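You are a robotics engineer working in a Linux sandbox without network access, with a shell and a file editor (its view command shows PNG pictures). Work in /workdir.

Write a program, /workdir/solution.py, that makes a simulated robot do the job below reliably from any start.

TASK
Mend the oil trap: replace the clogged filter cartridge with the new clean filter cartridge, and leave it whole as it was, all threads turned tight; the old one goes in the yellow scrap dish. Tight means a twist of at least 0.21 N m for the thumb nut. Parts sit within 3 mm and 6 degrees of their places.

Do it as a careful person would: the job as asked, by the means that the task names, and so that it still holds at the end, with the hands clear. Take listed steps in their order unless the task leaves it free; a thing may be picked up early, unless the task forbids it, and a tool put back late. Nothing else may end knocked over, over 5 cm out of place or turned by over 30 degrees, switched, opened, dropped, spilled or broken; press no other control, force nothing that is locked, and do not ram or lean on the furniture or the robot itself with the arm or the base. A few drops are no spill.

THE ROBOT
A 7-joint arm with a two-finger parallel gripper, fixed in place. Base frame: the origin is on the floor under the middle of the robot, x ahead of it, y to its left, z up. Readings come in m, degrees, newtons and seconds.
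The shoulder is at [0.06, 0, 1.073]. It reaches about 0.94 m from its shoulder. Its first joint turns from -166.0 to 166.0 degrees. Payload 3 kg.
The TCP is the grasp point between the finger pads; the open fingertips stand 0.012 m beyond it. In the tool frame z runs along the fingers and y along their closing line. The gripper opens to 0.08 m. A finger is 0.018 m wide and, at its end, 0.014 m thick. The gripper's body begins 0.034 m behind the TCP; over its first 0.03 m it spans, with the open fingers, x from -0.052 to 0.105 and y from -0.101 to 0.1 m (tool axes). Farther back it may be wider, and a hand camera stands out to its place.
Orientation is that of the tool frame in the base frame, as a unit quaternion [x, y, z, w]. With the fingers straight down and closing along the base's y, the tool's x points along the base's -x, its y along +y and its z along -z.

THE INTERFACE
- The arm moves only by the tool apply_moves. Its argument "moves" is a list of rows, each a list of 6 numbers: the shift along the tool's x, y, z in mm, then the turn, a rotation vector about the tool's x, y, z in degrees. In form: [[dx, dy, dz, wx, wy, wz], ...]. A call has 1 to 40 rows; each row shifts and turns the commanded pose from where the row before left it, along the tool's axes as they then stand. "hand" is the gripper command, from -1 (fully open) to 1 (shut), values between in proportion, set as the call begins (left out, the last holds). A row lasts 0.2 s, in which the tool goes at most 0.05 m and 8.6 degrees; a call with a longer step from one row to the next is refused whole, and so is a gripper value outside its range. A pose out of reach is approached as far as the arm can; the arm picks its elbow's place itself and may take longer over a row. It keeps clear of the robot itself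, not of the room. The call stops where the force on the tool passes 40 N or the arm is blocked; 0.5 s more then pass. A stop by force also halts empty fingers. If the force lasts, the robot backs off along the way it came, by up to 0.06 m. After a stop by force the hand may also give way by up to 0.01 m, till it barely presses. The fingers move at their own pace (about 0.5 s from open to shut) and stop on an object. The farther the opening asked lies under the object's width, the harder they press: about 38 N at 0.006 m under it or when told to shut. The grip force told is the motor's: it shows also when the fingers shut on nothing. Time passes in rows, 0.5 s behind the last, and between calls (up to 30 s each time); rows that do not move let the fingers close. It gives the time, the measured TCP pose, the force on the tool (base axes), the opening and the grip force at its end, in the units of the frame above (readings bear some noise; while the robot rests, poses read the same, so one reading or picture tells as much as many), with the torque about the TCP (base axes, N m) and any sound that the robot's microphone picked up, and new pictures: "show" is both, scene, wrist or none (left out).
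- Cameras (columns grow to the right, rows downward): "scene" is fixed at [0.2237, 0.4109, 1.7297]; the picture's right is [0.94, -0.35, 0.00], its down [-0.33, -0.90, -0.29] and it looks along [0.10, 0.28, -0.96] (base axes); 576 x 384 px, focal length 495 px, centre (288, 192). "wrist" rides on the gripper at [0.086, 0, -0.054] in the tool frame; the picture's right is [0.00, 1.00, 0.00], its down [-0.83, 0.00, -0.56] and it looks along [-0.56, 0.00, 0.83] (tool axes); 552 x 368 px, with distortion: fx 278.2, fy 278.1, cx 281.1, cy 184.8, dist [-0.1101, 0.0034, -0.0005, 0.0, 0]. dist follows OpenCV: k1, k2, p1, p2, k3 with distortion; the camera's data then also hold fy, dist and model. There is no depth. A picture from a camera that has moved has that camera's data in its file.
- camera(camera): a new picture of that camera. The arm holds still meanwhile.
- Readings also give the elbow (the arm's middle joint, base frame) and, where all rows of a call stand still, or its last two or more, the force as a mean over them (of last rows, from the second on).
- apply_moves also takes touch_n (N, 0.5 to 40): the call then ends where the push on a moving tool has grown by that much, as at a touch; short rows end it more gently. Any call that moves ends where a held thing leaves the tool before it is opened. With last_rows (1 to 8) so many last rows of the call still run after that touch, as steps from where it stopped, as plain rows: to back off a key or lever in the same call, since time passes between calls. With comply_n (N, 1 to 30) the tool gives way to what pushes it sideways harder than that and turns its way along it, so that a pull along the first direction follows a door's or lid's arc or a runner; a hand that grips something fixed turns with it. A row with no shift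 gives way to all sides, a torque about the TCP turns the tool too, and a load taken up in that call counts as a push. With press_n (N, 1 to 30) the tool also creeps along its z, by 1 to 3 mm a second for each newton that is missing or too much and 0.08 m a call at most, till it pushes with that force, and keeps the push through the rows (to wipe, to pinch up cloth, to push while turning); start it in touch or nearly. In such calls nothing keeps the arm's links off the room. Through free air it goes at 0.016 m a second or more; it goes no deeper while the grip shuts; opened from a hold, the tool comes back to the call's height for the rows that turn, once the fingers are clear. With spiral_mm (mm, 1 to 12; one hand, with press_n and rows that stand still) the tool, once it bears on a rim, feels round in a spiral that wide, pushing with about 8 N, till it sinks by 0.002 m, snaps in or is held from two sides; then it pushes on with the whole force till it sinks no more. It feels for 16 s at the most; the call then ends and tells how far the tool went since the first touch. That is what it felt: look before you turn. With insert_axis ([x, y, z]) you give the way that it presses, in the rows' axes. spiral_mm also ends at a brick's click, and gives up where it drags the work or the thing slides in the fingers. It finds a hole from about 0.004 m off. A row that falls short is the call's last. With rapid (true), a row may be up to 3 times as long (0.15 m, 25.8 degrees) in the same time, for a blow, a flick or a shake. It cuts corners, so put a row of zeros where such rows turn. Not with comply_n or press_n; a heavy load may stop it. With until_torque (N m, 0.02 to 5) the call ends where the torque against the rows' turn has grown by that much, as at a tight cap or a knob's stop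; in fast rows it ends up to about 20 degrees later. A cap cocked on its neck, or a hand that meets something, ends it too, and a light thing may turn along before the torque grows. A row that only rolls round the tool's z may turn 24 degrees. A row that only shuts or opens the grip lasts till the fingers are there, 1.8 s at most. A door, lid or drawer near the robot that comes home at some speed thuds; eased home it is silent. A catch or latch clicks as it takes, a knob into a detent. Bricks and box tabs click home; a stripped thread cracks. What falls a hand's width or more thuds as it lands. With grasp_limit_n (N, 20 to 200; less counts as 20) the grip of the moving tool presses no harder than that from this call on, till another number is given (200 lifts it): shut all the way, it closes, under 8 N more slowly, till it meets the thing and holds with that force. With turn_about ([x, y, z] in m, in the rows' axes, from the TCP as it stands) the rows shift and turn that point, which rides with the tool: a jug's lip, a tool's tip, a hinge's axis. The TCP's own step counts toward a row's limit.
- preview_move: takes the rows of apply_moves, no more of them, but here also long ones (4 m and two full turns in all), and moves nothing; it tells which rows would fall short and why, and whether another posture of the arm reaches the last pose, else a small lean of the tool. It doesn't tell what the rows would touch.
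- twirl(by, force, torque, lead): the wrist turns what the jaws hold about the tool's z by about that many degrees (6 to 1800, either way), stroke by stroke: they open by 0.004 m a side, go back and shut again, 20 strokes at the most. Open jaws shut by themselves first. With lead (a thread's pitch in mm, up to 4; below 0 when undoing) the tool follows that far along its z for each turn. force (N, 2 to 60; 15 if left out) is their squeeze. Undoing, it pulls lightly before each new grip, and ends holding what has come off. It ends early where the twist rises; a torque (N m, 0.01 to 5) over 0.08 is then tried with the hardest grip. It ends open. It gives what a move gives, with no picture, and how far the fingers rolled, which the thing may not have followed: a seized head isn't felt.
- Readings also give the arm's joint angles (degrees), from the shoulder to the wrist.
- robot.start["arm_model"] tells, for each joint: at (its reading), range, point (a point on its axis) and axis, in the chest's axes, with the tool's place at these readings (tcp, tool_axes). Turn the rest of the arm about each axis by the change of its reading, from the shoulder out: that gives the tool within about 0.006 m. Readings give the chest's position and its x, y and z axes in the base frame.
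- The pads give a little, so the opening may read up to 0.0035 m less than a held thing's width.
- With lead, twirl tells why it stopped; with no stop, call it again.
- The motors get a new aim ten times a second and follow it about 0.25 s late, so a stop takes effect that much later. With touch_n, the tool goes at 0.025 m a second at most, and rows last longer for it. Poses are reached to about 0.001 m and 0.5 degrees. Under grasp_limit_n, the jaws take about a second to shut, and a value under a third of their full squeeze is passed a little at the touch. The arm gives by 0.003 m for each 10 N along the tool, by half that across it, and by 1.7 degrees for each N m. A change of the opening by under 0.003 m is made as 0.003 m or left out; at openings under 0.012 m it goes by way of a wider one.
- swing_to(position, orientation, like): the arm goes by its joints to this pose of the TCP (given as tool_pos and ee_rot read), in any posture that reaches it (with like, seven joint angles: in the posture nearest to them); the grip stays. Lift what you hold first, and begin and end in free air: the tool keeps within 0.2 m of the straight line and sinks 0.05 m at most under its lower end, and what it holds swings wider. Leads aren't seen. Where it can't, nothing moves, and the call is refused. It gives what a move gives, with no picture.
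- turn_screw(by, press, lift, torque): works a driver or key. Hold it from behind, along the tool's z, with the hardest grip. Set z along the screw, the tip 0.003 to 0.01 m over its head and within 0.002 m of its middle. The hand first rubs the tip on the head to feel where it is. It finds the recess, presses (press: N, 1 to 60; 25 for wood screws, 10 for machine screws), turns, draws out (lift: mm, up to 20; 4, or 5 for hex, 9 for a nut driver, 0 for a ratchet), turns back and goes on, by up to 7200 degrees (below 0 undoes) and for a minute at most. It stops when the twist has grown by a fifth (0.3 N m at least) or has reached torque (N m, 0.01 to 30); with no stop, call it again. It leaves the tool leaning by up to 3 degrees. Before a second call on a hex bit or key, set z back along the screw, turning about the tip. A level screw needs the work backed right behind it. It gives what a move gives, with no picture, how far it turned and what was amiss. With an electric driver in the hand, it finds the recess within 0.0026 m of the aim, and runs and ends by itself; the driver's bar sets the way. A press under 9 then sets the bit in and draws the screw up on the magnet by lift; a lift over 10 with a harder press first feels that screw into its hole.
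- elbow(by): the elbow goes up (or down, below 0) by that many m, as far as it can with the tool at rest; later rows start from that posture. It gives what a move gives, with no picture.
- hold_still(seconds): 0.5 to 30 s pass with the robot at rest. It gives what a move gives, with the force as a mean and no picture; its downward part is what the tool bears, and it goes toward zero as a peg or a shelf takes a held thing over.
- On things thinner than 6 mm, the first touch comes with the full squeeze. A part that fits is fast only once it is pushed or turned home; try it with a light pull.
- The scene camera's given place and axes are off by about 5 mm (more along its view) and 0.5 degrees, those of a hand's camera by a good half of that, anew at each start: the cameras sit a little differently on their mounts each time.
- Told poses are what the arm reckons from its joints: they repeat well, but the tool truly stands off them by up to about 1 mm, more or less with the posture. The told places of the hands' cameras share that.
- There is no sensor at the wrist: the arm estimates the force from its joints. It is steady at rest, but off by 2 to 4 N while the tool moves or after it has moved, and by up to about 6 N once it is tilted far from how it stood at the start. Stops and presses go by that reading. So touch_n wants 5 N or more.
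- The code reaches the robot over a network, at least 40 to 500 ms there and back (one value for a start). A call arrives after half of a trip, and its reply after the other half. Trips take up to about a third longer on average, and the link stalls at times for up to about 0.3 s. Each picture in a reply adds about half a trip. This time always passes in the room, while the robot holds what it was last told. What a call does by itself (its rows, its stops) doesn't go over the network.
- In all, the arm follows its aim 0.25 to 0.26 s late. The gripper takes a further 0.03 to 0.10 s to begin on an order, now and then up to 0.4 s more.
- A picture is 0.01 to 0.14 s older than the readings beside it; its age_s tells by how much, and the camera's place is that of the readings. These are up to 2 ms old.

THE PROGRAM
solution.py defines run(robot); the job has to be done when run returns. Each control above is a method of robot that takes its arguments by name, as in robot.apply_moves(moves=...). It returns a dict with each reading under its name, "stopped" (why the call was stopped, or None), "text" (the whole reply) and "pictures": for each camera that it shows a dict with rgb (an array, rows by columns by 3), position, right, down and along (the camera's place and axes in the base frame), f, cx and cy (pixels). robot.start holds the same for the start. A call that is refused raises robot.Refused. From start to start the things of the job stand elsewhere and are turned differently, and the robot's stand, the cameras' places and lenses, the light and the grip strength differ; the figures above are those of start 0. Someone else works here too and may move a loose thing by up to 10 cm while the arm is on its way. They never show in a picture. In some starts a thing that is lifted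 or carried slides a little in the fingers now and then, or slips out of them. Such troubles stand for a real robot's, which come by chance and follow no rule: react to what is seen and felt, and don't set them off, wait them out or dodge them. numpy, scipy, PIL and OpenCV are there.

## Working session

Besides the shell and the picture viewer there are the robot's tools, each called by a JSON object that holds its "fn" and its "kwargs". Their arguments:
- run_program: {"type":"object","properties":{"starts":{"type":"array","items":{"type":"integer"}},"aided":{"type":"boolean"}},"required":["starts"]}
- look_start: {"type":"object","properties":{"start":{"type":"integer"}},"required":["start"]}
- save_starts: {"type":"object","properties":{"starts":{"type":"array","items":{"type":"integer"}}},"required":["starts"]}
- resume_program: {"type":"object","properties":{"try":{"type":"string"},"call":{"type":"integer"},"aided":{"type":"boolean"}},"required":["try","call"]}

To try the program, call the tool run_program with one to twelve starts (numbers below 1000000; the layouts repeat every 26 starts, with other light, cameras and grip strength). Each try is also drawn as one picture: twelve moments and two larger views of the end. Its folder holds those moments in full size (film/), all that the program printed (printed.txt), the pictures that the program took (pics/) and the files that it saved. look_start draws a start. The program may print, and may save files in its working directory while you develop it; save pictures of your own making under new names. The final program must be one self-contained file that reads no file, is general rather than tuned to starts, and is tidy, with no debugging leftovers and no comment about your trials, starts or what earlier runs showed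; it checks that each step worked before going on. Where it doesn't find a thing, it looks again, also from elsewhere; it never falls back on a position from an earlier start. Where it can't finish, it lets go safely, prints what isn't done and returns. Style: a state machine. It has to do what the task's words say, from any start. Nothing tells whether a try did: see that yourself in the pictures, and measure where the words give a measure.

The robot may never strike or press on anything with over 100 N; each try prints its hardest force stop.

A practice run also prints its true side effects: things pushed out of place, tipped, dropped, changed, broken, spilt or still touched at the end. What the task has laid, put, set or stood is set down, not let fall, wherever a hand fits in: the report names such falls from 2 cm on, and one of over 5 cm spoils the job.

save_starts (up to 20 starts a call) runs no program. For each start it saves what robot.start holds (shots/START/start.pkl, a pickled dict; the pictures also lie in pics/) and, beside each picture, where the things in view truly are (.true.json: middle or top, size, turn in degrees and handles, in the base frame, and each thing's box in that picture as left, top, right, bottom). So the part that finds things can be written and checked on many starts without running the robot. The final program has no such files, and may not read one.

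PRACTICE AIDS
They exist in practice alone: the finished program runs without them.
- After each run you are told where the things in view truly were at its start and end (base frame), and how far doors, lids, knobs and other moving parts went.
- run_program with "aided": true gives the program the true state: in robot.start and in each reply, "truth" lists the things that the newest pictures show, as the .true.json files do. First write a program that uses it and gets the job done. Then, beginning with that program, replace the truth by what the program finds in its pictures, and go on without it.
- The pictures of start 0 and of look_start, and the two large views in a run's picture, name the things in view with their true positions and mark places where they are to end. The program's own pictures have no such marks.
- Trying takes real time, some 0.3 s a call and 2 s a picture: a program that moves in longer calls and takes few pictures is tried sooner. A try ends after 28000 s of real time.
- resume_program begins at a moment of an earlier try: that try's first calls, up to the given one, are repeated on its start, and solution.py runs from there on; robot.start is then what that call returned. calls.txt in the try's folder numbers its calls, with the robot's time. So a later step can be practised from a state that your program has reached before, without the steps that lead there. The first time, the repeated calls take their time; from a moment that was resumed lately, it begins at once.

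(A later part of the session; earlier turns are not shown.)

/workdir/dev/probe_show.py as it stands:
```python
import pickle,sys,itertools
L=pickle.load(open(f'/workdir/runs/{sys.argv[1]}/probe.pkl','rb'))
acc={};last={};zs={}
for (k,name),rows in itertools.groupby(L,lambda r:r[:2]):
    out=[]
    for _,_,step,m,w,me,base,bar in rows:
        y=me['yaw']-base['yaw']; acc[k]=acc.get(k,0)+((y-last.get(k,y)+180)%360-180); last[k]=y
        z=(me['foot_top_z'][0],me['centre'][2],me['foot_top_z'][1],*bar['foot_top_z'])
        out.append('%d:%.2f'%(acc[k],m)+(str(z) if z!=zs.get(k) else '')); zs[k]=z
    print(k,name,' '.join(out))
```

```bash
cd /workdir && for r in $(ls runs | tail -2); do echo "== $r"; python3 dev/probe_show.py $r; done
```

```text
== 082_start516
0 undo 0:-0.05(0.833, 0.841, 0.849, 0.821, 0.834) 2:-0.24 5:-0.21 9:-0.20 13:-0.21 15:-0.19 16:-0.13 17:-0.09 18:-0.25 19:-0.16 20:-0.21 20:-0.15 20:0.03 22:-0.17 26:-0.19 29:-0.18 33:-0.16 37:-0.17 41:-0.19(0.833, 0.841, 0.849, 0.82, 0.834) 45:-0.23(0.834, 0.841, 0.849, 0.82, 0.834) 49:-0.21
0 undo zero 49:-0.10
0 do 49:-0.17 47:-0.03 43:0.02 39:0.12(0.833, 0.841, 0.849, 0.82, 0.834) 35:0.12(0.833, 0.841, 0.849, 0.821, 0.834) 31:0.18 27:0.26 23:0.31 19:0.27 15:0.32 12:0.23 8:0.35 4:0.38 0:0.20 -4:0.32 -8:0.37 -11:0.28(0.833, 0.841, 0.848, 0.821, 0.833) -15:0.28 -19:0.26 -19:0.17 -20:0.12
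0 do zero -20:-0.10
1 undo 0:-0.11(0.833, 0.84, 0.848, 0.821, 0.833) 1:-0.44 1:-0.50 1:-0.42 1:-0.32 1:-0.31 1:-0.14 2:0.01 2:-0.06 2:0.11 2:-0.36 3:-0.63 3:-0.42 3:-0.56 3:-0.48 4:-0.56 4:-0.48 4:-0.17 4:-0.01 4:-0.02 4:-0.10 3:-0.55 4:-0.46 4:-0.39 4:-0.21 4:0.06 4:-0.47(0.833, 0.841, 0.848, 0.821, 0.834) 5:-0.18(0.833, 0.841, 0.849, 0.821, 0.834) 5:-0.25(0.833, 0.841, 0.849, 0.821, 0.835) 5:-0.30(0.833, 0.841, 0.849, 0.821, 0.838) 5:-0.26(0.832, 0.841, 0.849, 0.82, 0.84) 5:-0.30(0.832, 0.841, 0.849, 0.82, 0.841) 6:0.13(0.833, 0.84, 0.848, 0.821, 0.833) 5:-0.45 5:-0.16 5:-0.27(0.833, 0.84, 0.848, 0.821, 0.834) 6:-0.21(0.833, 0.84, 0.848, 0.82, 0.833)
1 undo zero 6:-0.04(0.832, 0.84, 0.848, 0.819, 0.833)
1 undo2 6:0.11 6:0.02 6:-0.24(0.833, 0.84, 0.848, 0.821, 0.833) 6:-0.23(0.833, 0.84, 0.848, 0.82, 0.833) 6:-0.57(0.833, 0.84, 0.848, 0.821, 0.833) 6:-0.42 7:-0.23 7:-0.13 7:-0.06(0.832, 0.84, 0.848, 0.819, 0.833) 7:-0.47 7:-0.43(0.833, 0.84, 0.848, 0.819, 0.833) 7:-0.14 7:-0.13 7:-0.79 8:-0.55 8:-0.33(0.832, 0.84, 0.848, 0.819, 0.833) 8:-0.15 8:0.08 8:-0.57(0.833, 0.84, 0.848, 0.819, 0.833) 9:-0.49(0.833, 0.841, 0.849, 0.82, 0.834) 9:-0.20(0.833, 0.842, 0.85, 0.821, 0.835) 9:-0.45(0.834, 0.843, 0.852, 0.821, 0.836) 8:-0.08(0.834, 0.844, 0.854, 0.823, 0.838) 9:0.01(0.834, 0.844, 0.854, 0.823, 0.839) 9:-0.02(0.834, 0.844, 0.854, 0.823, 0.838)
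1 undo2 zero 8:-0.02(0.832, 0.84, 0.848, 0.819, 0.833)
0 undo, other loose -59:-0.03(0.832, 0.84, 0.848, 0.819, 0.833) -59:-0.30 -59:-0.11 -58:-0.02 -58:0.05 -58:0.01 -59:-0.33 -58:-0.59 -57:-0.68(0.833, 0.84, 0.848, 0.819, 0.833) -57:-0.59(0.832, 0.84, 0.848, 0.819, 0.833) -57:-0.70 -57:-0.49 -56:-0.38 -56:-0.21 -56:-0.21 -56:-0.15(0.833, 0.84, 0.848, 0.819, 0.833) -57:-0.11(0.832, 0.84, 0.848, 0.819, 0.833) -57:-0.13 -57:-0.06 -57:-0.49 -56:-0.70 -56:-0.50 -56:-0.45(0.833, 0.84, 0.848, 0.819, 0.833) -55:-0.27(0.833, 0.841, 0.849, 0.819, 0.834) -56:-0.38(0.833, 0.84, 0.848, 0.819, 0.833) -55:-0.03(0.833, 0.841, 0.85, 0.818, 0.835) -55:-0.01(0.833, 0.841, 0.849, 0.818, 0.834) -55:-0.08(0.832, 0.84, 0.848, 0.818, 0.833) -55:-0.03 -55:-0.10(0.832, 0.84, 0.848, 0.819, 0.833) -55:-0.11(0.833, 0.841, 0.849, 0.818, 0.834) -55:-0.03 -55:-0.01(0.833, 0.84, 0.848, 0.819, 0.833) -55:-0.01(0.832, 0.84, 0.848, 0.819, 0.833) -55:-0.09 -55:-0.04 -55:-0.10
0 undo, other loose zero -55:-0.15(0.832, 0.84, 0.848, 0.818, 0.833)
0 undo2 -55:0.00 -55:-0.01 -55:-0.22(0.832, 0.84, 0.848, 0.819, 0.833) -55:0.13(0.832, 0.84, 0.848, 0.818, 0.833) -55:-0.52(0.832, 0.84, 0.848, 0.819, 0.833) -55:-0.23(0.833, 0.84, 0.848, 0.819, 0.833) -55:-0.31(0.833, 0.841, 0.848, 0.821, 0.835) -55:0.17(0.833, 0.84, 0.848, 0.821, 0.833) -54:-0.56 -55:-0.42 -55:-0.28 -54:-0.24 -54:0.11 -54:-0.03 -54:-0.52 -54:-0.41 -54:-0.38(0.833, 0.84, 0.848, 0.821, 0.834) -54:-0.04(0.833, 0.841, 0.848, 0.821, 0.834) -54:-0.54(0.833, 0.841, 0.849, 0.821, 0.834) -53:-0.47(0.833, 0.841, 0.848, 0.821, 0.834) -53:-0.42(0.833, 0.841, 0.849, 0.821, 0.835) -53:-0.32(0.833, 0.841, 0.848, 0.821, 0.834) -53:0.00 -53:-0.42(0.833, 0.84, 0.848, 0.821, 0.834) -53:-0.62
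0 undo2 zero -53:-0.15(0.833, 0.84, 0.848, 0.821, 0.833)
== 083_start516
0 undo 0:-0.20(0.833, 0.84, 0.848, 0.821, 0.833) 4:-0.13 9:0.04 13:0.01 17:-0.08 21:-0.05 25:-0.10 29:-0.11 33:-0.08 37:0.01 41:-0.01(0.833, 0.841, 0.848, 0.821, 0.833) 45:-0.02 49:-0.05 53:-0.03 57:0.02 61:0.18 65:0.06 69:0.09 73:0.11 77:0.11 82:0.03
0 undo zero 82:0.05
0 do 82:0.06 78:0.12 74:0.03 70:0.04 66:0.01 62:0.03 58:-0.09 54:-0.06 50:0.01 46:0.05 42:-0.03 38:-0.02(0.833, 0.84, 0.848, 0.821, 0.833) 34:-0.03 30:-0.06 26:-0.08 22:0.02 18:0.01 14:-0.12 10:-0.11 6:0.08 2:-0.09
0 do zero 2:0.06
1 undo 0:-0.07(0.833, 0.84, 0.848, 0.821, 0.833) 4:-0.01 8:-0.03 12:0.00 16:-0.05 20:0.01 24:0.03 28:-0.01 32:0.03 36:0.00(0.833, 0.841, 0.848, 0.821, 0.833) 40:0.06 45:0.01 49:-0.01 53:-0.04 57:-0.02 61:0.00 65:0.00 69:-0.07 73:0.00 77:0.00 81:-0.05 91:-0.09 101:-0.02 111:-0.07 122:0.00 132:0.02 142:-0.04 152:0.03 162:0.03 172:-0.01 182:-0.06(0.834, 0.841, 0.849, 0.821, 0.833) 192:0.05 203:0.06 213:0.03 223:0.10 233:0.01 243:0.03
1 undo zero 243:0.03
1 undo2 243:0.04 253:0.10 262:0.04 272:-0.03 282:0.07 292:-0.01 303:0.04 312:-0.05 322:-0.06 332:-0.12(0.834, 0.842, 0.849, 0.821, 0.833) 341:-0.16 351:-0.10 361:-0.04 371:-0.03 381:-0.11 391:-0.01 401:0.01 407:0.01 417:-0.01 428:-0.04 437:-0.07 447:-0.03 457:-0.01 467:-0.06 477:0.05(0.835, 0.842, 0.85, 0.821, 0.833)
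1 undo2 zero 477:0.04
0 undo, other loose 3:-0.11 7:-0.11 11:-0.08 15:-0.03 19:-0.09 23:-0.05 27:0.00 31:-0.03 35:-0.05 39:0.01 43:0.02(0.833, 0.841, 0.848, 0.821, 0.833) 47:-0.01 51:0.02 55:-0.02 59:-0.04 63:-0.08 67:-0.09 71:-0.07 75:-0.09 79:-0.07 83:-0.12 93:-0.03 103:0.04 113:0.02 123:-0.06 133:-0.03 143:0.06 153:-0.05 163:-0.12 173:-0.11 183:-0.14 193:-0.01(0.834, 0.841, 0.849, 0.821, 0.833) 203:-0.02 213:-0.03 223:-0.03 233:0.00 243:0.04
0 undo, other loose zero 243:0.01
0 undo2 243:-0.01 253:0.08 263:0.04 274:0.10 284:0.04 293:0.02 303:-0.06 313:0.03 324:0.03 333:-0.04(0.834, 0.842, 0.849, 0.821, 0.833) 343:0.01 354:-0.05 363:0.01 373:-0.02 384:0.02 393:-0.07 403:0.07 413:-0.03 423:-0.07 433:0.00 443:0.01 454:-0.15 463:0.01 473:0.06(0.835, 0.842, 0.85, 0.821, 0.833) 484:0.00
0 undo2 zero 484:0.07
```

```bash
cd /workdir && ls && wc -l src/*.py && cat src/i_nuts.py
```

```text
core.py
dev
pics
runs
shots
solution.py
src
start0
   223 src/a_geom.py
   146 src/b_parts.py
   171 src/c_view.py
   146 src/d_find.py
   198 src/e_arm.py
   424 src/f_bench.py
   269 src/g_eyes.py
   361 src/h_hand.py
   122 src/i_nuts.py
   252 src/j_job.py
  2312 total


# ------------------------------------------------------------------ the nuts

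STROKE_ROLLS = (-75, 165)  # a stroke turns the hand from one of these rolls to the other
STROKE = STROKE_ROLLS[1] - STROKE_ROLLS[0]
# N m, all above the 0.21 asked for. Where the fingers slip on a tight nut, the next one is tried.
TIGHTENING_TORQUES = (0.3, 0.3, 0.3, 0.27, 0.24, 0.24, 0.225, 0.225)
TORQUE_LIMIT = 0.5  # spares the thread


def height_of(nut):
    """How far above its seat a nut is on its stud."""
    return (nut.local - nut.seat)[2, 3]


class Threads:
    """Turns the thumb nuts stroke by stroke, and follows their height with the hand's camera."""

    def __init__(self, handling):
        self.handling = handling
        self.arm, self.bench, self.eyes = handling.arm, handling.bench, handling.eyes
        self.seats_gauged = set()
        self.centred = True  # whether the last stroke ran true

    def reach_round(self, nut, roll):
        self.handling.reach_round(nut, lambda: [self.bench.grip(nut, azimuth(nut.middle) + roll, 0)])

    def swing(self, nut, roll):
        """Opens the fingers and turns them round the nut."""
        self.arm.fingers(nut.width + 0.012, then=self.arm.rolling(roll - self.arm.roll))

    def gauge(self, nut, rolls):
        """Measures a nut from both ends of a stroke, and centres the fingers on it."""
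        looks = []
        for roll in rolls:
            self.swing(nut, roll)
            view = self.eyes.view()
            looks.append((view, self.eyes.blockers(view, nut)))
        pose = self.eyes.gauge(looks, nut)
        if pose is None:
            raise Trouble(f"the {nut.name} does not show on its stud")
        shift = (pose - nut.pose)[:3, 3]
        self.bench.trap.put(frame(shift * (1, 1, 0)) @ self.bench.trap.pose)
        nut.local = raised(nut.local, shift[2])
        if nut.name not in self.seats_gauged:
            self.seats_gauged.add(nut.name)
            nut.seat = nut.local
        self.arm.go(self.bench.grip(nut, heading_of(self.arm.aim), 0))

    def stroke(self, nut, degrees, press=0.0):
        """Grips the nut and turns it, anticlockwise from above, along its thread."""
        rise, push = degrees / 360 * THREAD_PITCH, [[0.0, 0.0, 1000 * press, 0.0, 0.0, 0.0]] * bool(press)
        free = self.arm.fingers(0, then=push + self.arm.rolling(degrees, rise) + list(np.negative(push).tolist()))
        if not free or not self.handling.grasps(nut):
            self.handling.release(nut)
            raise Trouble(f"the {nut.name} does not turn")
        nut.local = raised(nut.local, rise)
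        self.centred = length((self.arm.pose - self.arm.aim)[:2, 3]) < 0.002

    def comes_off(self, nut):
        """Grips the nut and pulls lightly; if it follows, it is in the hand."""
        self.arm.fingers(0)
        start, gripping = self.arm.aim, self.arm.pose
        self.arm.send(rows_between(start, raised(start, 0.003), 0.002))
        if (self.arm.pose - gripping)[2, 3] > 0.0022 and self.handling.grasps(nut):
            nut.holder, nut.local, nut.fallen_at = self.arm, inverse(gripping) @ nut.pose, None
            return True
        self.arm.send(rows_between(self.arm.aim, start, 0.002))
        return False

    def undo(self, nut):
        """Turns a nut off its stud and ends with it in the hand."""
        self.reach_round(nut, STROKE_ROLLS[1])
        for count in range(18):
            if count % 3 and self.centred:
                self.swing(nut, STROKE_ROLLS[0])
            else:
                self.gauge(nut, STROKE_ROLLS[::-1])
            if height_of(nut) > THREAD_LENGTH - THREAD_PITCH / 4 and self.comes_off(nut):
                return
            self.stroke(nut, STROKE)
        self.handling.release(nut)
        raise Trouble(f"the {nut.name} does not come off its thread")

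    def run_down(self, nut, height):
        """Turns a nut down its stud to a height above its seat; it is pressed until the thread has taken."""
        self.reach_round(nut, STROKE_ROLLS[0])
        taken = False
        for count in range(24):
            if count % 3 and self.centred and taken:
                self.swing(nut, STROKE_ROLLS[1])
            else:
                self.gauge(nut, STROKE_ROLLS)
                taken = height_of(nut) < THREAD_LENGTH - THREAD_PITCH / 2
            degrees = (height_of(nut) - height) / THREAD_PITCH * 360
            if degrees > 20:
                self.stroke(nut, -min(degrees, STROKE), 0.0 if taken else 0.0015)
            if degrees <= STROKE:
                return self.handling.release(nut)
        self.handling.release(nut)
        raise Trouble(f"the {nut.name} does not go down its thread")

    def twirl(self, nut, torque):
        """Turns a nut on by half a turn at most; tells whether it is down and the wrist has felt the torque."""
        self.reach_round(nut, STROKE_ROLLS[0])
        self.gauge(nut, STROKE_ROLLS)
        reply = self.arm.robot.twirl(by=180, lead=1000 * THREAD_PITCH, torque=torque, force=15)
        self.arm.note(reply)
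        self.handling.withdraw()
        self.swing(nut, np.clip(self.arm.roll, *STROKE_ROLLS))
        return "rose to the torque" in reply["text"] and height_of(nut) < 2 * THREAD_PITCH

    def tighten(self, nut):
        if not any(self.twirl(nut, torque) for torque in TIGHTENING_TORQUES):
            raise Trouble(f"the {nut.name} has not come tight")
        nut.local = nut.seat

    def nip_up(self, nut):
        """The wrist feels the torque only roughly, so a tight nut is turned on until the fingers slip over it."""
        self.twirl(nut, TORQUE_LIMIT)
        nut.local = nut.seat
```

```bash
cd /workdir && cat src/j_job.py
```

```text
# ------------------------------------------------------------------- the job

STUD_REACH = 0.797  # the upright hand can turn a nut up to this far from the shoulder
ATTEMPTS = 8  # at each step


class State(Enum):
    SURVEY = "find the things"
    CALIBRATE = "measure the trap"
    READY_CARTRIDGE = "stand the clean cartridge within reach"
    BRING_TRAP_NEAR = "bring the trap within reach"
    UNDO_NUTS = "take off the thumb nuts"
    LIFT_BAR = "take off the clamp bar"
    LIFT_BOWL = "take off the bowl"
    SCRAP_CLOGGED = "put the clogged cartridge in the scrap dish"
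    FIT_CLEAN = "fit the clean cartridge"
    GATHER = "gather the fallen parts"
    FIT_BOWL = "fit the bowl"
    FIT_BAR = "fit the clamp bar"
    FIT_NUTS = "screw on the thumb nuts"
    TIGHTEN = "tighten the thumb nuts"
    PUT_TRAP_BACK = "put the trap back"
    INSPECT = "check the work"
    RECOVER = "recover"
    GIVE_UP = "give up"
    DONE = "done"


STEPS = list(State)[:list(State).index(State.RECOVER)]


class Job:
    """The state machine. Each state has a method of its name, which gives the next state."""

    def __init__(self, robot):
        self.robot, self.handling = robot, Handling(robot)
        self.arm, self.bench, self.eyes = self.handling.arm, self.handling.bench, self.handling.eyes
        self.threads = Threads(self.handling)
        self.state = self.step = State.SURVEY
        self.failures = dict.fromkeys(STEPS, 0)
        self.trap_in_scene = self.trap_home = None

    def advance(self):
        if self.state in STEPS:
            self.step = self.state
        try:
            self.state = getattr(self, self.state.name.lower())()
        except (Trouble, self.robot.Refused) as trouble:
            print(f"Trying to {self.step.value}: {trouble}.")
            self.failures[self.step] += 1
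            self.state = State.RECOVER if self.failures[self.step] < ATTEMPTS else State.GIVE_UP

    def survey(self):
        bench, eyes = self.bench, self.eyes
        self.arm.note(self.robot.hold_still(seconds=0.5))
        self.arm.aim = self.arm.pose
        for aside in (0, -40, 40):
            if aside:
                self.handling.straighten(aside)
            view = eyes.view("scene")
            if bench.board.pose is not None or eyes.find_board(view):
                for thing in (bench.trap, bench.dish, bench.clean):
                    if thing.pose is None:
                        eyes.spot(view, thing, bench.board.middle, 0.4)
            if all(thing.pose is not None for thing in bench.things):
                break
        if bench.board.pose is None:
            raise Trouble("the board is not to be found")
        self.trap_in_scene = bench.trap.pose
        return State.CALIBRATE

    def calibrate(self):
        trap, looks = self.bench.trap, []
        self.arm.fingers(FULL_OPENING)
        self.handling.straighten()
        if trap.pose is None:
            self.handling.seek(trap)
        for roll in (-60, 60, 175):
            self.handling.travel(drawn_in(frame((*trap.middle[:2], BOARD_TOP + 0.172),
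                                                tool_axes(azimuth(trap.middle) + roll))))
            view = self.eyes.view()
            if not self.eyes.spot(view, trap):
                self.handling.seek(trap)
                raise Trouble("the trap is not where it was")
            looks.append((view, trap.pose))
        if not self.eyes.calibrate(looks):
            raise Trouble("the views of the trap do not agree")
        if self.trap_in_scene is not None and close_by(trap.pose, self.trap_in_scene, 0.025):
            self.eyes.align_scene((trap.pose - self.trap_in_scene)[:3, 3] * (1, 1, 0))
        self.trap_in_scene = None
        for thing in (self.bench.dish, self.bench.clean):
            if thing.pose is None:
                self.handling.seek(thing)
        return State.READY_CARTRIDGE

    def ready_cartridge(self):
        handling, clean = self.handling, self.bench.clean
        if handling.held is None and not clean.fallen and not self.bench.handy(clean):
            handling.travel(handling.lookout(clean.middle, 0, CLOSE_HEIGHT))
            handling.look_again(clean)
        for _ in range(4):
            if handling.held is None and self.bench.handy(clean):
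                return State.BRING_TRAP_NEAR
            handling.shift(clean)
        raise Trouble("the clean cartridge does not come to stand")

    def bring_trap_near(self):
        bench = self.bench
        if self.trap_home is None:
            self.trap_home = bench.trap.pose
        if bench.stud_reach(bench.trap.pose) > STUD_REACH:
            self.handling.carry_trap(bench.trap_place())
        if bench.stud_reach(bench.trap.pose) > STUD_REACH:
            raise Trouble("a thumb nut is still out of reach")
        return State.UNDO_NUTS

    def undo_nuts(self):
        for nut in self.bench.nuts:
            if nut.holder is self.bench.trap:
                self.threads.undo(nut)
            self.lay_aside(nut)
        return State.LIFT_BAR

    def lay_aside(self, part):
        """Parks a part. One that has fallen is set right, as far as the hand can get at it for now."""
        bench = self.bench
        for _ in range(5):
            if part.holder is None and (not part.fallen or bench.handy(part) or not bench.can_get_at(part)):
                break
            self.handling.shift(part)

    def lift_bar(self):
        self.lay_aside(self.bench.bar)
        return State.LIFT_BOWL

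    def lift_bowl(self):
        self.lay_aside(self.bench.bowl)
        return State.SCRAP_CLOGGED

    def scrapped(self):
        bench = self.bench
        return bench.clogged.holder is None and bench.inside(bench.dish, bench.clogged.middle) > 0.015

    def scrap_clogged(self):
        """A cartridge that has merely fallen into the dish is taken up again and set down in its middle."""
        bench = self.bench
        if not self.scrapped() or bench.clogged.fallen and next(bench.grips(bench.clogged), None) is not None:
            self.handling.fetch(bench.clogged, bench.dish_places)
            self.handling.set_down(bench.clogged, bench.dish_places, bench.dish)
        if not self.scrapped():
            raise Trouble("the clogged cartridge is not in the dish")
        return State.FIT_CLEAN

    def fit_clean(self):
        self.handling.seat(self.bench.clean, entry=0.018, push=20)
        return State.GATHER

    def gather(self):
        """While the trap is open, the hand has the most room round it."""
        bench = self.bench
        for part in sorted((bench.bowl, bench.bar, *bench.nuts), key=lambda part: part.holder is None):
            self.lay_aside(part)
        return State.FIT_BOWL

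    def fit_bowl(self):
        self.handling.seat(self.bench.bowl, entry=BLOCK_TOP - RECESS_FLOOR)
        return State.FIT_BAR

    def fit_bar(self):
        self.handling.seat(self.bench.bar, entry=STUD_TOP - BAR_SEAT)
        return State.FIT_NUTS

    def fit_nuts(self):
        for nut in self.bench.nuts[::-1]:
            self.handling.seat(nut, entry=STUD_TOP - NUT_SEAT, rest=THREAD_LENGTH)
            if height_of(nut) > 0.0005:
                self.threads.run_down(nut, 0.00025)
        return State.TIGHTEN

    def tighten(self):
        for nut in self.bench.nuts:
            self.threads.tighten(nut)
        for nut in self.bench.nuts:
            self.threads.nip_up(nut)
        return State.PUT_TRAP_BACK

    def put_trap_back(self):
        trap = self.bench.trap
        if not close_by(trap.pose, self.trap_home, 0.01, 6) and self.bench.way_is_free(trap, self.trap_home):
            self.handling.carry_trap(self.trap_home)
        return State.INSPECT

    def inspect(self):
        bench, handling = self.bench, self.handling
        for thing in (bench.dish, bench.clogged):
            handling.seek(thing)
        if not self.scrapped():
            self.step = State.SCRAP_CLOGGED
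            raise Trouble("the clogged cartridge is no longer in the dish")
        handling.seek(bench.trap)
        view = self.eyes.view()
        for part in (bench.bar, *bench.nuts):
            if not self.eyes.see_seated(view, part):
                raise Trouble(f"the {part.name} does not show in its place")
        print("The oil trap is mended, and the clogged cartridge is in the scrap dish.")
        return State.DONE

    def recover(self):
        """Takes stock after a mishap, and goes back to the step that it came in."""
        handling, held = self.handling, self.handling.held
        self.arm.aim = self.arm.pose
        if held and not handling.grasps(held):
            handling.trace(held)
        elif held is self.bench.trap:
            handling.put_down_here(held)
        elif self.bowl_meets_cartridge():
            held.local = held.shape.flipped(held.local)
        if self.arm.cramped:
            handling.straighten()
        handling.withdraw()
        if handling.missing:
            handling.seek(handling.missing)
        return self.step

    def bowl_meets_cartridge(self):
        """Whether the held bowl bears on top of the fitted cartridge, as it does only with its closed end."""
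        bowl, clean = self.bench.bowl, self.bench.clean
        return self.handling.held is bowl and clean.holder is self.bench.trap \
            and close_by(bowl.pose, raised(clean.pose, CLEAN.height + 0.004), 0.01, np.inf)

    def give_up(self):
        """Sets down what the hand holds, draws the hand back, and tells what is left to do."""
        handling, held = self.handling, self.handling.held
        self.arm.aim = self.arm.pose
        for set_down in [handling.shift] * 2 * (held is not self.bench.trap) + [handling.put_down_here]:
            with suppress(Trouble, self.robot.Refused):
                if handling.held and handling.grasps(held):
                    set_down(held)
        with suppress(self.robot.Refused):
            if not (handling.held and handling.grasps(held)):
                self.arm.fingers(max(self.arm.width, FULL_OPENING / 2))
            handling.withdraw(LOOKOUT_HEIGHT)
        print("Not done:", "; ".join(step.value for step in STEPS[STEPS.index(self.step):]) + ".")
        return State.DONE


def run(robot):
    job = Job(robot)
    while job.state is not State.DONE:
        job.advance()
```

```bash
cd /workdir && cat dev/mk.py dev/probe.py dev/probe_show.py; cat src/b_parts.py
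```

```text
"usage: mk.py [resume=runs/..../st_x.pkl] [stop=STATE] [extra=file.py] | final"
import sys,glob,os
src=''.join(open(f).read() for f in sorted(glob.glob('/workdir/src/*.py')))
open('/workdir/core.py','w').write(src)
o=dict(a.split('=') for a in sys.argv[1:] if '=' in a)
if 'final' not in sys.argv:
    r=o.get('resume'); r=r and os.path.abspath(glob.glob(r)[0])
    src+=open('/workdir/dev/hooks.py').read()+f"\nRESUME={r!r}\nSTOP={o.get('stop')!r}\n"
    if 'extra' in o: src+=open(o['extra']).read()
compile(src,'s','exec'); open('/workdir/solution.py','w').write(src); print(len(src.split('\n')),'lines')


def run(robot):
    import pickle
    arm = Arm(robot)
    T = robot.camera(camera="scene")["truth"]
    base = np.array([t for t in T if "base" in t["name"]][0]["centre"])
    arm.fingers(0.042)
    arm.go(frame((*base[:2], 0.93), tool_axes(azimuth(base))))
    nuts = [t for t in robot.camera(camera="wrist")["truth"] if t["name"] == "thumb nut"]
    LOG = []
    def state(c):
        T = arm.reading["truth"]
        me = min([t for t in T if t["name"] == "thumb nut"], key=lambda t: length(np.array(t["centre"]) - c))
        return me, [t for t in T if "base" in t["name"]][0], [t for t in T if "bar" in t["name"]][0]
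    def work(k, name, steps, roll):
        c = np.array(state(np.array(nuts[k]["centre"]))[0]["centre"])
        tool = frame((c[0], c[1], c[2] + 0.007), tool_axes(azimuth(c) + roll))
        arm.fingers(0.042)
        arm.go(raised(tool, 0.04))
        arm.feel(tool, 11)
        arm.fingers(0)
        arm.aim = arm.pose
        for step in [0.01] + steps:
            arm.send(arm.rolling(step) + [STILL] * 2)
            LOG.append((k, name, step, arm.reading["moment"][2], arm.width, *state(c)))
        arm.fingers(0.042)
        arm.send([STILL] * 6)
        LOG.append((k, name + " zero", 0, arm.reading["moment"][2], arm.width, *state(c)))
        arm.aim = arm.pose
        arm.go(raised(arm.pose, 0.04))
        pickle.dump(LOG, open("probe.pkl", "wb"))
    work(0, "undo", [4] * 20, 0)
    work(0, "do", [-4] * 20, 80)
    work(1, "undo", [4] * 20 + [10] * 16, -75)
    work(1, "undo2", [10] * 24, -75)
    work(0, "undo, other loose", [4] * 20 + [10] * 16, -75)
    work(0, "undo2", [10] * 24, -75)
import pickle,sys,itertools
L=pickle.load(open(f'/workdir/runs/{sys.argv[1]}/probe.pkl','rb'))
acc={};last={};zs={}
for (k,name),rows in itertools.groupby(L,lambda r:r[:2]):
    out=[]
    for _,_,step,m,w,me,base,bar in rows:
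        y=me['yaw']-base['yaw']; acc[k]=acc.get(k,0)+((y-last.get(k,y)+180)%360-180); last[k]=y
        z=(me['foot_top_z'][0],me['centre'][2],me['foot_top_z'][1],*bar['foot_top_z'])
        out.append('%d:%.2f'%(acc[k],m)+(str(z) if z!=zs.get(k) else '')); zs[k]=z
    print(k,name,' '.join(out))


# ----------------------------------------------------------------- the things
# Each thing's frame stands in the middle of its foot; lengths are in metres.

def ramp(value, low, high):
    return np.clip((value - low) / (high - low), 0, 1)


def tones(rgb):
    """Brightness, blueness and greenness of colours."""
    red, green, blue = np.moveaxis(np.log(rgb + 6.0), -1, 0)
    return rgb[..., 1], blue - red, green - (red + blue) / 2


def slate(light, blue, green):
    return ramp(blue, -0.12, -0.02) * ramp(blue, 0.75, 0.6) * ramp(light, 165, 145) * ramp(light, 40, 55) \
        * ramp(np.abs(green), 0.12, 0.08)


def cobalt(light, blue, green):
    return ramp(blue, 0.1, 0.55) * ramp(light, 35, 50)


def yellow(light, blue, green):
    return ramp(green, 0.13, 0.22) * ramp(blue, -0.3, -0.5)


def pale(light, blue, green):
    return ramp(light, 85, 130) * ramp(blue, -0.5, -0.35) * ramp(np.abs(green), 0.12, 0.07)


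def charcoal(light, blue, green):
    return ramp(light, 150, 120) * ramp(blue, 0.2, 0.05) * ramp(blue, -0.55, -0.4) * ramp(np.abs(green), 0.14, 0.08)


def ashen(light, blue, green):
    return ramp(light, 15, 30) * ramp(blue, 0.2, 0.08) * ramp(blue, -0.6, -0.45) * ramp(np.abs(green), 0.13, 0.08)


def smoky(light, blue, green):
    return ramp(blue, -0.45, -0.3) * ramp(light, 200, 170) * ramp(light, 30, 45) * ramp(green, -0.08, 0.03)


def brown(light, blue, green):
    return ramp(blue, -0.1, -0.3) * ramp(green, 0.2, 0.13)


def mint(light, blue, green):
    return ramp(green, 0.06, 0.1) * ramp(blue, -0.55, -0.45)


def ring(radius, z, spacing=0.002, at=(0, 0)):
    return Solid(z, z, radius=radius, at=at).rim(z, spacing)


def patch(half_x, half_y, z, count=(4, 3)):
    return [(x, y, z) for x in np.linspace(-half_x, half_x, count[0]) for y in np.linspace(-half_y, half_y, count[1])]


BOARD_TOP = 0.728
BOARD_THICKNESS = 0.008
STUD_SPACING = 0.056
STUD_TOP = 0.117
BLOCK_TOP = 0.0344
RECESS_FLOOR = 0.027
BAR_SEAT = 0.093
NUT_SEAT = 0.105
THREAD_LENGTH = 0.007
THREAD_PITCH = 0.00125
DISH_FLOOR = 0.004
FINGERTIP = 0.012


def board_shape():
    slab = Solid(-BOARD_THICKNESS, 0, (0.25, 0.155))
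    return Shape([slab], [slab.rim(0, 0.01)], spots=patch(0.235, 0.14, 0, (9, 6)), paint=slate)


def leaflet_shape():
    """The leaflet leans back from its foot, behind the board; the board's y points away from the robot."""
    return Shape([Solid(0, top, (0.25, 0.01), at=(0, y)) for y, top in ((0.01, 0.04), (0.035, 0.11), (0.065, 0.26))])


def base_shape():
    block = Solid(0, BLOCK_TOP, (0.078, 0.046))
    barbs = Solid(0.01, 0.026, (0.101, 0.007))
    studs = [Solid(BLOCK_TOP, STUD_TOP, radius=0.004, at=(side * STUD_SPACING, 0)) for side in (-1, 1)]
    lines = [block.rim(BLOCK_TOP, 0.003), block.rim(0, 0.006), ring(0.0305, BLOCK_TOP, 0.004)]
    return Shape([block, barbs, *studs], lines, spots=patch(0.06, 0.037, BLOCK_TOP, (4, 2)), paint=pale, crisp=0.75)


def bar_shape():
    bar = Solid(0, 0.012, (0.071, 0.013))
    holes = [ring(0.0058, 0.012, 0.0015, (side * STUD_SPACING, 0)) for side in (-1, 1)]
    return Shape([bar], [bar.rim(0.012, 0.002), bar.rim(0, 0.003), *holes], spots=patch(0.035, 0.007, 0.012, (5, 2)),
                 paint=cobalt)


def nut_shape():
    head, hub = Solid(0.005, 0.015, radius=0.0141), Solid(0, 0.005, radius=0.008)
    lines = [head.rim(0.015, 0.0015), head.rim(0.005, 0.002), ring(0.0045, 0.015, 0.001), ring(0.0045, 0, 0.001)]
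    return Shape([head, hub], lines, [head], ring(0.009, 0.015, 0.008)[0], charcoal, crisp=0.58)


def cartridge_shape(paint):
    caps = [Solid(0, 0.0033, radius=0.0189), Solid(0.0467, 0.05, radius=0.0189)]
    pleats = Solid(0.0033, 0.0467, radius=0.0183)
    lines = [ring(0.0189, z) for z in (0, 0.0467, 0.05)] + [ring(0.0073, z) for z in (0, 0.05)]
    spots = np.vstack([ring(0.011, z, 0.02)[0] for z in (0.012, 0.03, 0.046)])
    return Shape([*caps, pleats], lines, [pleats], spots, paint, crisp=0.6)


def bowl_shape():
    wall, crown = Solid(0, 0.0615, radius=0.029), Solid(0.0615, 0.066, radius=0.0255)
    lines = [wall.rim(0, 0.002), wall.rim(wall.top, 0.002), crown.rim(crown.top, 0.002)]
    spots = np.vstack([ring(0.018, z, 0.02)[0] for z in (0.015, 0.035, 0.055)])
    return Shape([wall, crown], lines, [wall], spots, smoky, glass=True, crisp=0.36)


def dish_shape():
    tray = Solid(0, 0.024, (0.032, 0.047), 0.018)
    return Shape([tray], [tray.rim(0.024, 0.004)], spots=patch(0.025, 0.04, 0.016), paint=yellow)


def finger_solids(opening):
    """Each finger steps outward from its pad toward the gripper's body."""
    steps = ((-0.005, FINGERTIP, 0, 0.0137), (-0.012, -0.005, 0.009, 0.0195), (-0.019, -0.012, 0.012, 0.024),
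             (-0.034, -0.019, 0.004, 0.027))
    return [Solid(foot, top, (0.009, (far - near) / 2), at=(0, side * (opening + near + far) / 2))
            for side in (-1, 1) for foot, top, near, far in steps]


@cache
def hand_shape(opening):
    body = Solid(-0.11, -0.035, (0.018, 0.09), 0.01)
    plug = Solid(-0.11, -0.05, (0.012, 0.017), at=(-0.04, 0))
    camera = Solid(-0.11, -0.05, (0.038, 0.016), at=(0.067, 0))
    wrist = Solid(-0.25, -0.11, radius=0.06)
    return Shape([*finger_solids(opening), body, plug, camera, wrist])


BOARD, BASE, BAR, NUT, BOWL, DISH = board_shape(), base_shape(), bar_shape(), nut_shape(), bowl_shape(), dish_shape()
CLEAN, CLOGGED, LEAFLET = cartridge_shape(ashen), cartridge_shape(brown), leaflet_shape()
WRIST = Shape([Solid(-0.055, 0.125, radius=0.043)])  # the housing at the forearm's end
PEG = Shape([Solid(0, 0.006, radius=0.012, at=(0.162, -0.07))])  # in the board's frame
```

```bash
cd /workdir && ls runs | tail -20; for r in $(ls runs | grep -E '^08[0-9]'); do echo "== $r"; python3 dev/probe_show.py $r 2>&1 | cut -c1-1800; done
```

```text
078_start48
078_start505
078_start52
078_start7
079_start512
079_start513
079_start514
079_start515
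079_start516
079_start517
079_start518
079_start519
079_start520
079_start521
079_start522
079_start523
080_start516
081_start516
082_start516
083_start516
== 080_start516
Traceback (most recent call last):
  File "/workdir/dev/probe_show.py", line 2, in <module>
    L=pickle.load(open(f'/workdir/runs/{sys.argv[1]}/probe.pkl','rb'))
                  ~~~~^^^^^^^^^^^^^^^^^^^^^^^^^^^^^^^^^^^^^^^^^^^^^^^
FileNotFoundError: [Errno 2] No such file or directory: '/workdir/runs/080_start516/probe.pkl'
== 081_start516
Traceback (most recent call last):
  File "/workdir/dev/probe_show.py", line 2, in <module>
    L=pickle.load(open(f'/workdir/runs/{sys.argv[1]}/probe.pkl','rb'))
                  ~~~~^^^^^^^^^^^^^^^^^^^^^^^^^^^^^^^^^^^^^^^^^^^^^^^
FileNotFoundError: [Errno 2] No such file or directory: '/workdir/runs/081_start516/probe.pkl'
== 082_start516
0 undo 0:-0.05(0.833, 0.841, 0.849, 0.821, 0.834) 2:-0.24 5:-0.21 9:-0.20 13:-0.21 15:-0.19 16:-0.13 17:-0.09 18:-0.25 19:-0.16 20:-0.21 20:-0.15 20:0.03 22:-0.17 26:-0.19 29:-0.18 33:-0.16 37:-0.17 41:-0.19(0.833, 0.841, 0.849, 0.82, 0.834) 45:-0.23(0.834, 0.841, 0.849, 0.82, 0.834) 49:-0.21
0 undo zero 49:-0.10
0 do 49:-0.17 47:-0.03 43:0.02 39:0.12(0.833, 0.841, 0.849, 0.82, 0.834) 35:0.12(0.833, 0.841, 0.849, 0.821, 0.834) 31:0.18 27:0.26 23:0.31 19:0.27 15:0.32 12:0.23 8:0.35 4:0.38 0:0.20 -4:0.32 -8:0.37 -11:0.28(0.833, 0.841, 0.848, 0.821, 0.833) -15:0.28 -19:0.26 -19:0.17 -20:0.12
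0 do zero -20:-0.10
1 undo 0:-0.11(0.833, 0.84, 0.848, 0.821, 0.833) 1:-0.44 1:-0.50 1:-0.42 1:-0.32 1:-0.31 1:-0.14 2:0.01 2:-0.06 2:0.11 2:-0.36 3:-0.63 3:-0.42 3:-0.56 3:-0.48 4:-0.56 4:-0.48 4:-0.17 4:-0.01 4:-0.02 4:-0.10 3:-0.55 4:-0.46 4:-0.39 4:-0.21 4:0.06 4:-0.47(0.833, 0.841, 0.848, 0.821, 0.834) 5:-0.18(0.833, 0.841, 0.849, 0.821, 0.834) 5:-0.25(0.833, 0.841, 0.849, 0.821, 0.835) 5:-0.30(0.833, 0.841, 0.849, 0.821, 0.838) 5:-0.26(0.832, 0.841, 0.849, 0.82, 0.84) 5:-0.30(0.832, 0.841, 0.849, 0.82, 0.841) 6:0.13(0.833, 0.84, 0.848, 0.821, 0.833) 5:-0.45 5:-0.16 5:-0.27(0.833, 0.84, 0.848, 0.821, 0.834) 6:-0.21(0.833, 0.84, 0.848, 0.82, 0.833)
1 undo zero 6:-0.04(0.832, 0.84, 0.848, 0.819, 0.833)
1 undo2 6:0.11 6:0.02 6:-0.24(0.833, 0.84, 0.848, 0.821, 0.833) 6:-0.23(0.833, 0.84, 0.848, 0.82, 0.833) 6:-0.57(0.833, 0.84, 0.848, 0.821, 0.833) 6:-0.42 7:-0.23 7:-0.13 7:-0.06(0.832, 0.84, 0.848, 0.819, 0.833) 7:-0.47 7:-0.43(0.833, 0.84, 0.848, 0.819, 0.833) 7:-0.14 7:-0.13 7:-0.79 8:-0.55 8:-0.33(0.832, 0.84, 0.848, 0.819, 0.833) 8:-0.15 8:0.08 8:-0.57(0.833, 0.84, 0.848, 0.819, 0.833) 9:-0.49(0.833, 0.841, 0.849, 0.82, 0.834) 9:-0.20(0.833, 0.842, 0.85, 0.821, 0.835) 9:-0.45(0.834, 0.843, 0.852, 0.821, 0.836) 8:-0.08(0.834, 0.844, 0.854, 0.823, 0.838) 9:0.01(0.834, 0.844, 0.854, 0.823, 0.839) 9:-0.02(0.834, 0.844, 0.854, 0.823, 0.838)
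1 undo2 zero 8:-0.02(0.832, 0.84, 0.848, 0.819, 0.833)
0 undo, other loose -59:-0.03(0.832, 0.84, 0.848, 0.819, 0.833) -59:-0.30 -59:-0.11 -58:-0.02 -58:0.05 -58:0.01 -59:-0.33 -58:-0.59 -57:-0.68(0.833, 0.84, 0.848, 0.819, 0.833) -57:-0.59(0.832, 0.84, 0.848, 0.819, 0.833) -57:-0.70 -57:-0.49 -56:-0.38 -56:-0.21 -56:-0.21 -56:-0.15(0.833, 0.84, 0.848, 0.819, 0.833) -57:-0.11(0.832, 0.84, 0.848, 0.819, 0.833) -57:-0.13 -57:-0.06 -57:-0.49 -56:-0.70 -56:-0.50 -56:-0.45(0.833, 0.84, 0.848, 0.819, 0.833) -55:-0.27(0.833, 0.841, 0.849, 0.819, 0.834) -56:-0.38(0.833, 0.84, 0.848, 0.819, 0.833) -55:-0.03(0.833, 0.841, 0.85, 0.818, 0.835) -55:-0.01(0.833, 0.841, 0.849, 0.818, 0.834) -55:-0.08(0.832, 0.84, 0.848, 0.818, 0.833) -55:-0.03 -55:-0.10(0.832, 0.84, 0.848, 0.819, 0.833) -55:-0.11(0.833, 0.841, 0.849, 0.818, 0.834) -55:-0.03 -55:-0.01(0.833, 0.84, 0.848, 0.819, 0.833) -55:-0.01(0.832, 0.84, 0.848, 0.819, 0.833) -55:-0.09 -55:-0.04 -55:-0.10
0 undo, other loose zero -55:-0.15(0.832, 0.84, 0.848, 0.818, 0.833)
0 undo2 -55:0.00 -55:-0.01 -55:-0.22(0.832, 0.84, 0.848, 0.819, 0.833) -55:0.13(0.832, 0.84, 0.848, 0.818, 0.833) -55:-0.52(0.832, 0.84, 0.848, 0.819, 0.833) -55:-0.23(0.833, 0.84, 0.848, 0.819, 0.833) -55:-0.31(0.833, 0.841, 0.848, 0.821, 0.835) -55:0.17(0.833, 0.84, 0.848, 0.821, 0.833) -54:-0.56 -55:-0.42 -55:-0.28 -54:-0.24 -54:0.11 -54:-0.03 -54:-0.52 -54:-0.41 -54:-0.38(0.833, 0.84, 0.848, 0.821, 0.834) -54:-0.04(0.833, 0.841, 0.848, 0.821, 0.834) -54:-0.54(0.833, 0.841, 0.849, 0.821, 0.834) -53:-0.47(0.833, 0.841, 0.848, 0.821, 0.834) -53:-0.42(0.833, 0.841, 0.849, 0.821, 0.835) -53:-0.32(0.833, 0.841, 0.848, 0.821, 0.834) -53:0.00 -53:-0.42(0.833, 0.84, 0.848, 0.821, 0.834) -53:-0.62
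0 undo2 zero -53:-0.15(0.833, 0.84, 0.848, 0.821, 0.833)
== 083_start516
0 undo 0:-0.20(0.833, 0.84, 0.848, 0.821, 0.833) 4:-0.13 9:0.04 13:0.01 17:-0.08 21:-0.05 25:-0.10 29:-0.11 33:-0.08 37:0.01 41:-0.01(0.833, 0.841, 0.848, 0.821, 0.833) 45:-0.02 49:-0.05 53:-0.03 57:0.02 61:0.18 65:0.06 69:0.09 73:0.11 77:0.11 82:0.03
0 undo zero 82:0.05
0 do 82:0.06 78:0.12 74:0.03 70:0.04 66:0.01 62:0.03 58:-0.09 54:-0.06 50:0.01 46:0.05 42:-0.03 38:-0.02(0.833, 0.84, 0.848, 0.821, 0.833) 34:-0.03 30:-0.06 26:-0.08 22:0.02 18:0.01 14:-0.12 10:-0.11 6:0.08 2:-0.09
0 do zero 2:0.06
1 undo 0:-0.07(0.833, 0.84, 0.848, 0.821, 0.833) 4:-0.01 8:-0.03 12:0.00 16:-0.05 20:0.01 24:0.03 28:-0.01 32:0.03 36:0.00(0.833, 0.841, 0.848, 0.821, 0.833) 40:0.06 45:0.01 49:-0.01 53:-0.04 57:-0.02 61:0.00 65:0.00 69:-0.07 73:0.00 77:0.00 81:-0.05 91:-0.09 101:-0.02 111:-0.07 122:0.00 132:0.02 142:-0.04 152:0.03 162:0.03 172:-0.01 182:-0.06(0.834, 0.841, 0.849, 0.821, 0.833) 192:0.05 203:0.06 213:0.03 223:0.10 233:0.01 243:0.03
1 undo zero 243:0.03
1 undo2 243:0.04 253:0.10 262:0.04 272:-0.03 282:0.07 292:-0.01 303:0.04 312:-0.05 322:-0.06 332:-0.12(0.834, 0.842, 0.849, 0.821, 0.833) 341:-0.16 351:-0.10 361:-0.04 371:-0.03 381:-0.11 391:-0.01 401:0.01 407:0.01 417:-0.01 428:-0.04 437:-0.07 447:-0.03 457:-0.01 467:-0.06 477:0.05(0.835, 0.842, 0.85, 0.821, 0.833)
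1 undo2 zero 477:0.04
0 undo, other loose 3:-0.11 7:-0.11 11:-0.08 15:-0.03 19:-0.09 23:-0.05 27:0.00 31:-0.03 35:-0.05 39:0.01 43:0.02(0.833, 0.841, 0.848, 0.821, 0.833) 47:-0.01 51:0.02 55:-0.02 59:-0.04 63:-0.08 67:-0.09 71:-0.07 75:-0.09 79:-0.07 83:-0.12 93:-0.03 103:0.04 113:0.02 123:-0.06 133:-0.03 143:0.06 153:-0.05 163:-0.12 173:-0.11 183:-0.14 193:-0.01(0.834, 0.841, 0.849, 0.821, 0.833) 203:-0.02 213:-0.03 223:-0.03 233:0.00 243:0.04
0 undo, other loose zero 243:0.01
0 undo2 243:-0.01 253:0.08 263:0.04 274:0.10 284:0.04 293:0.02 303:-0.06 313:0.03 324:0.03 333:-0.04(0.834, 0.842, 0.849, 0.821, 0.833) 343:0.01 354:-0.05 363:0.01 373:-0.02 384:0.02 393:-0.07 403:0.07 413:-0.03 423:-0.07 433:0.00 443:0.01 454:-0.15 463:0.01 473:0.06(0.835, 0.842, 0.85, 0.821, 0.833) 484:0.00
0 undo2 zero 484:0.07
```

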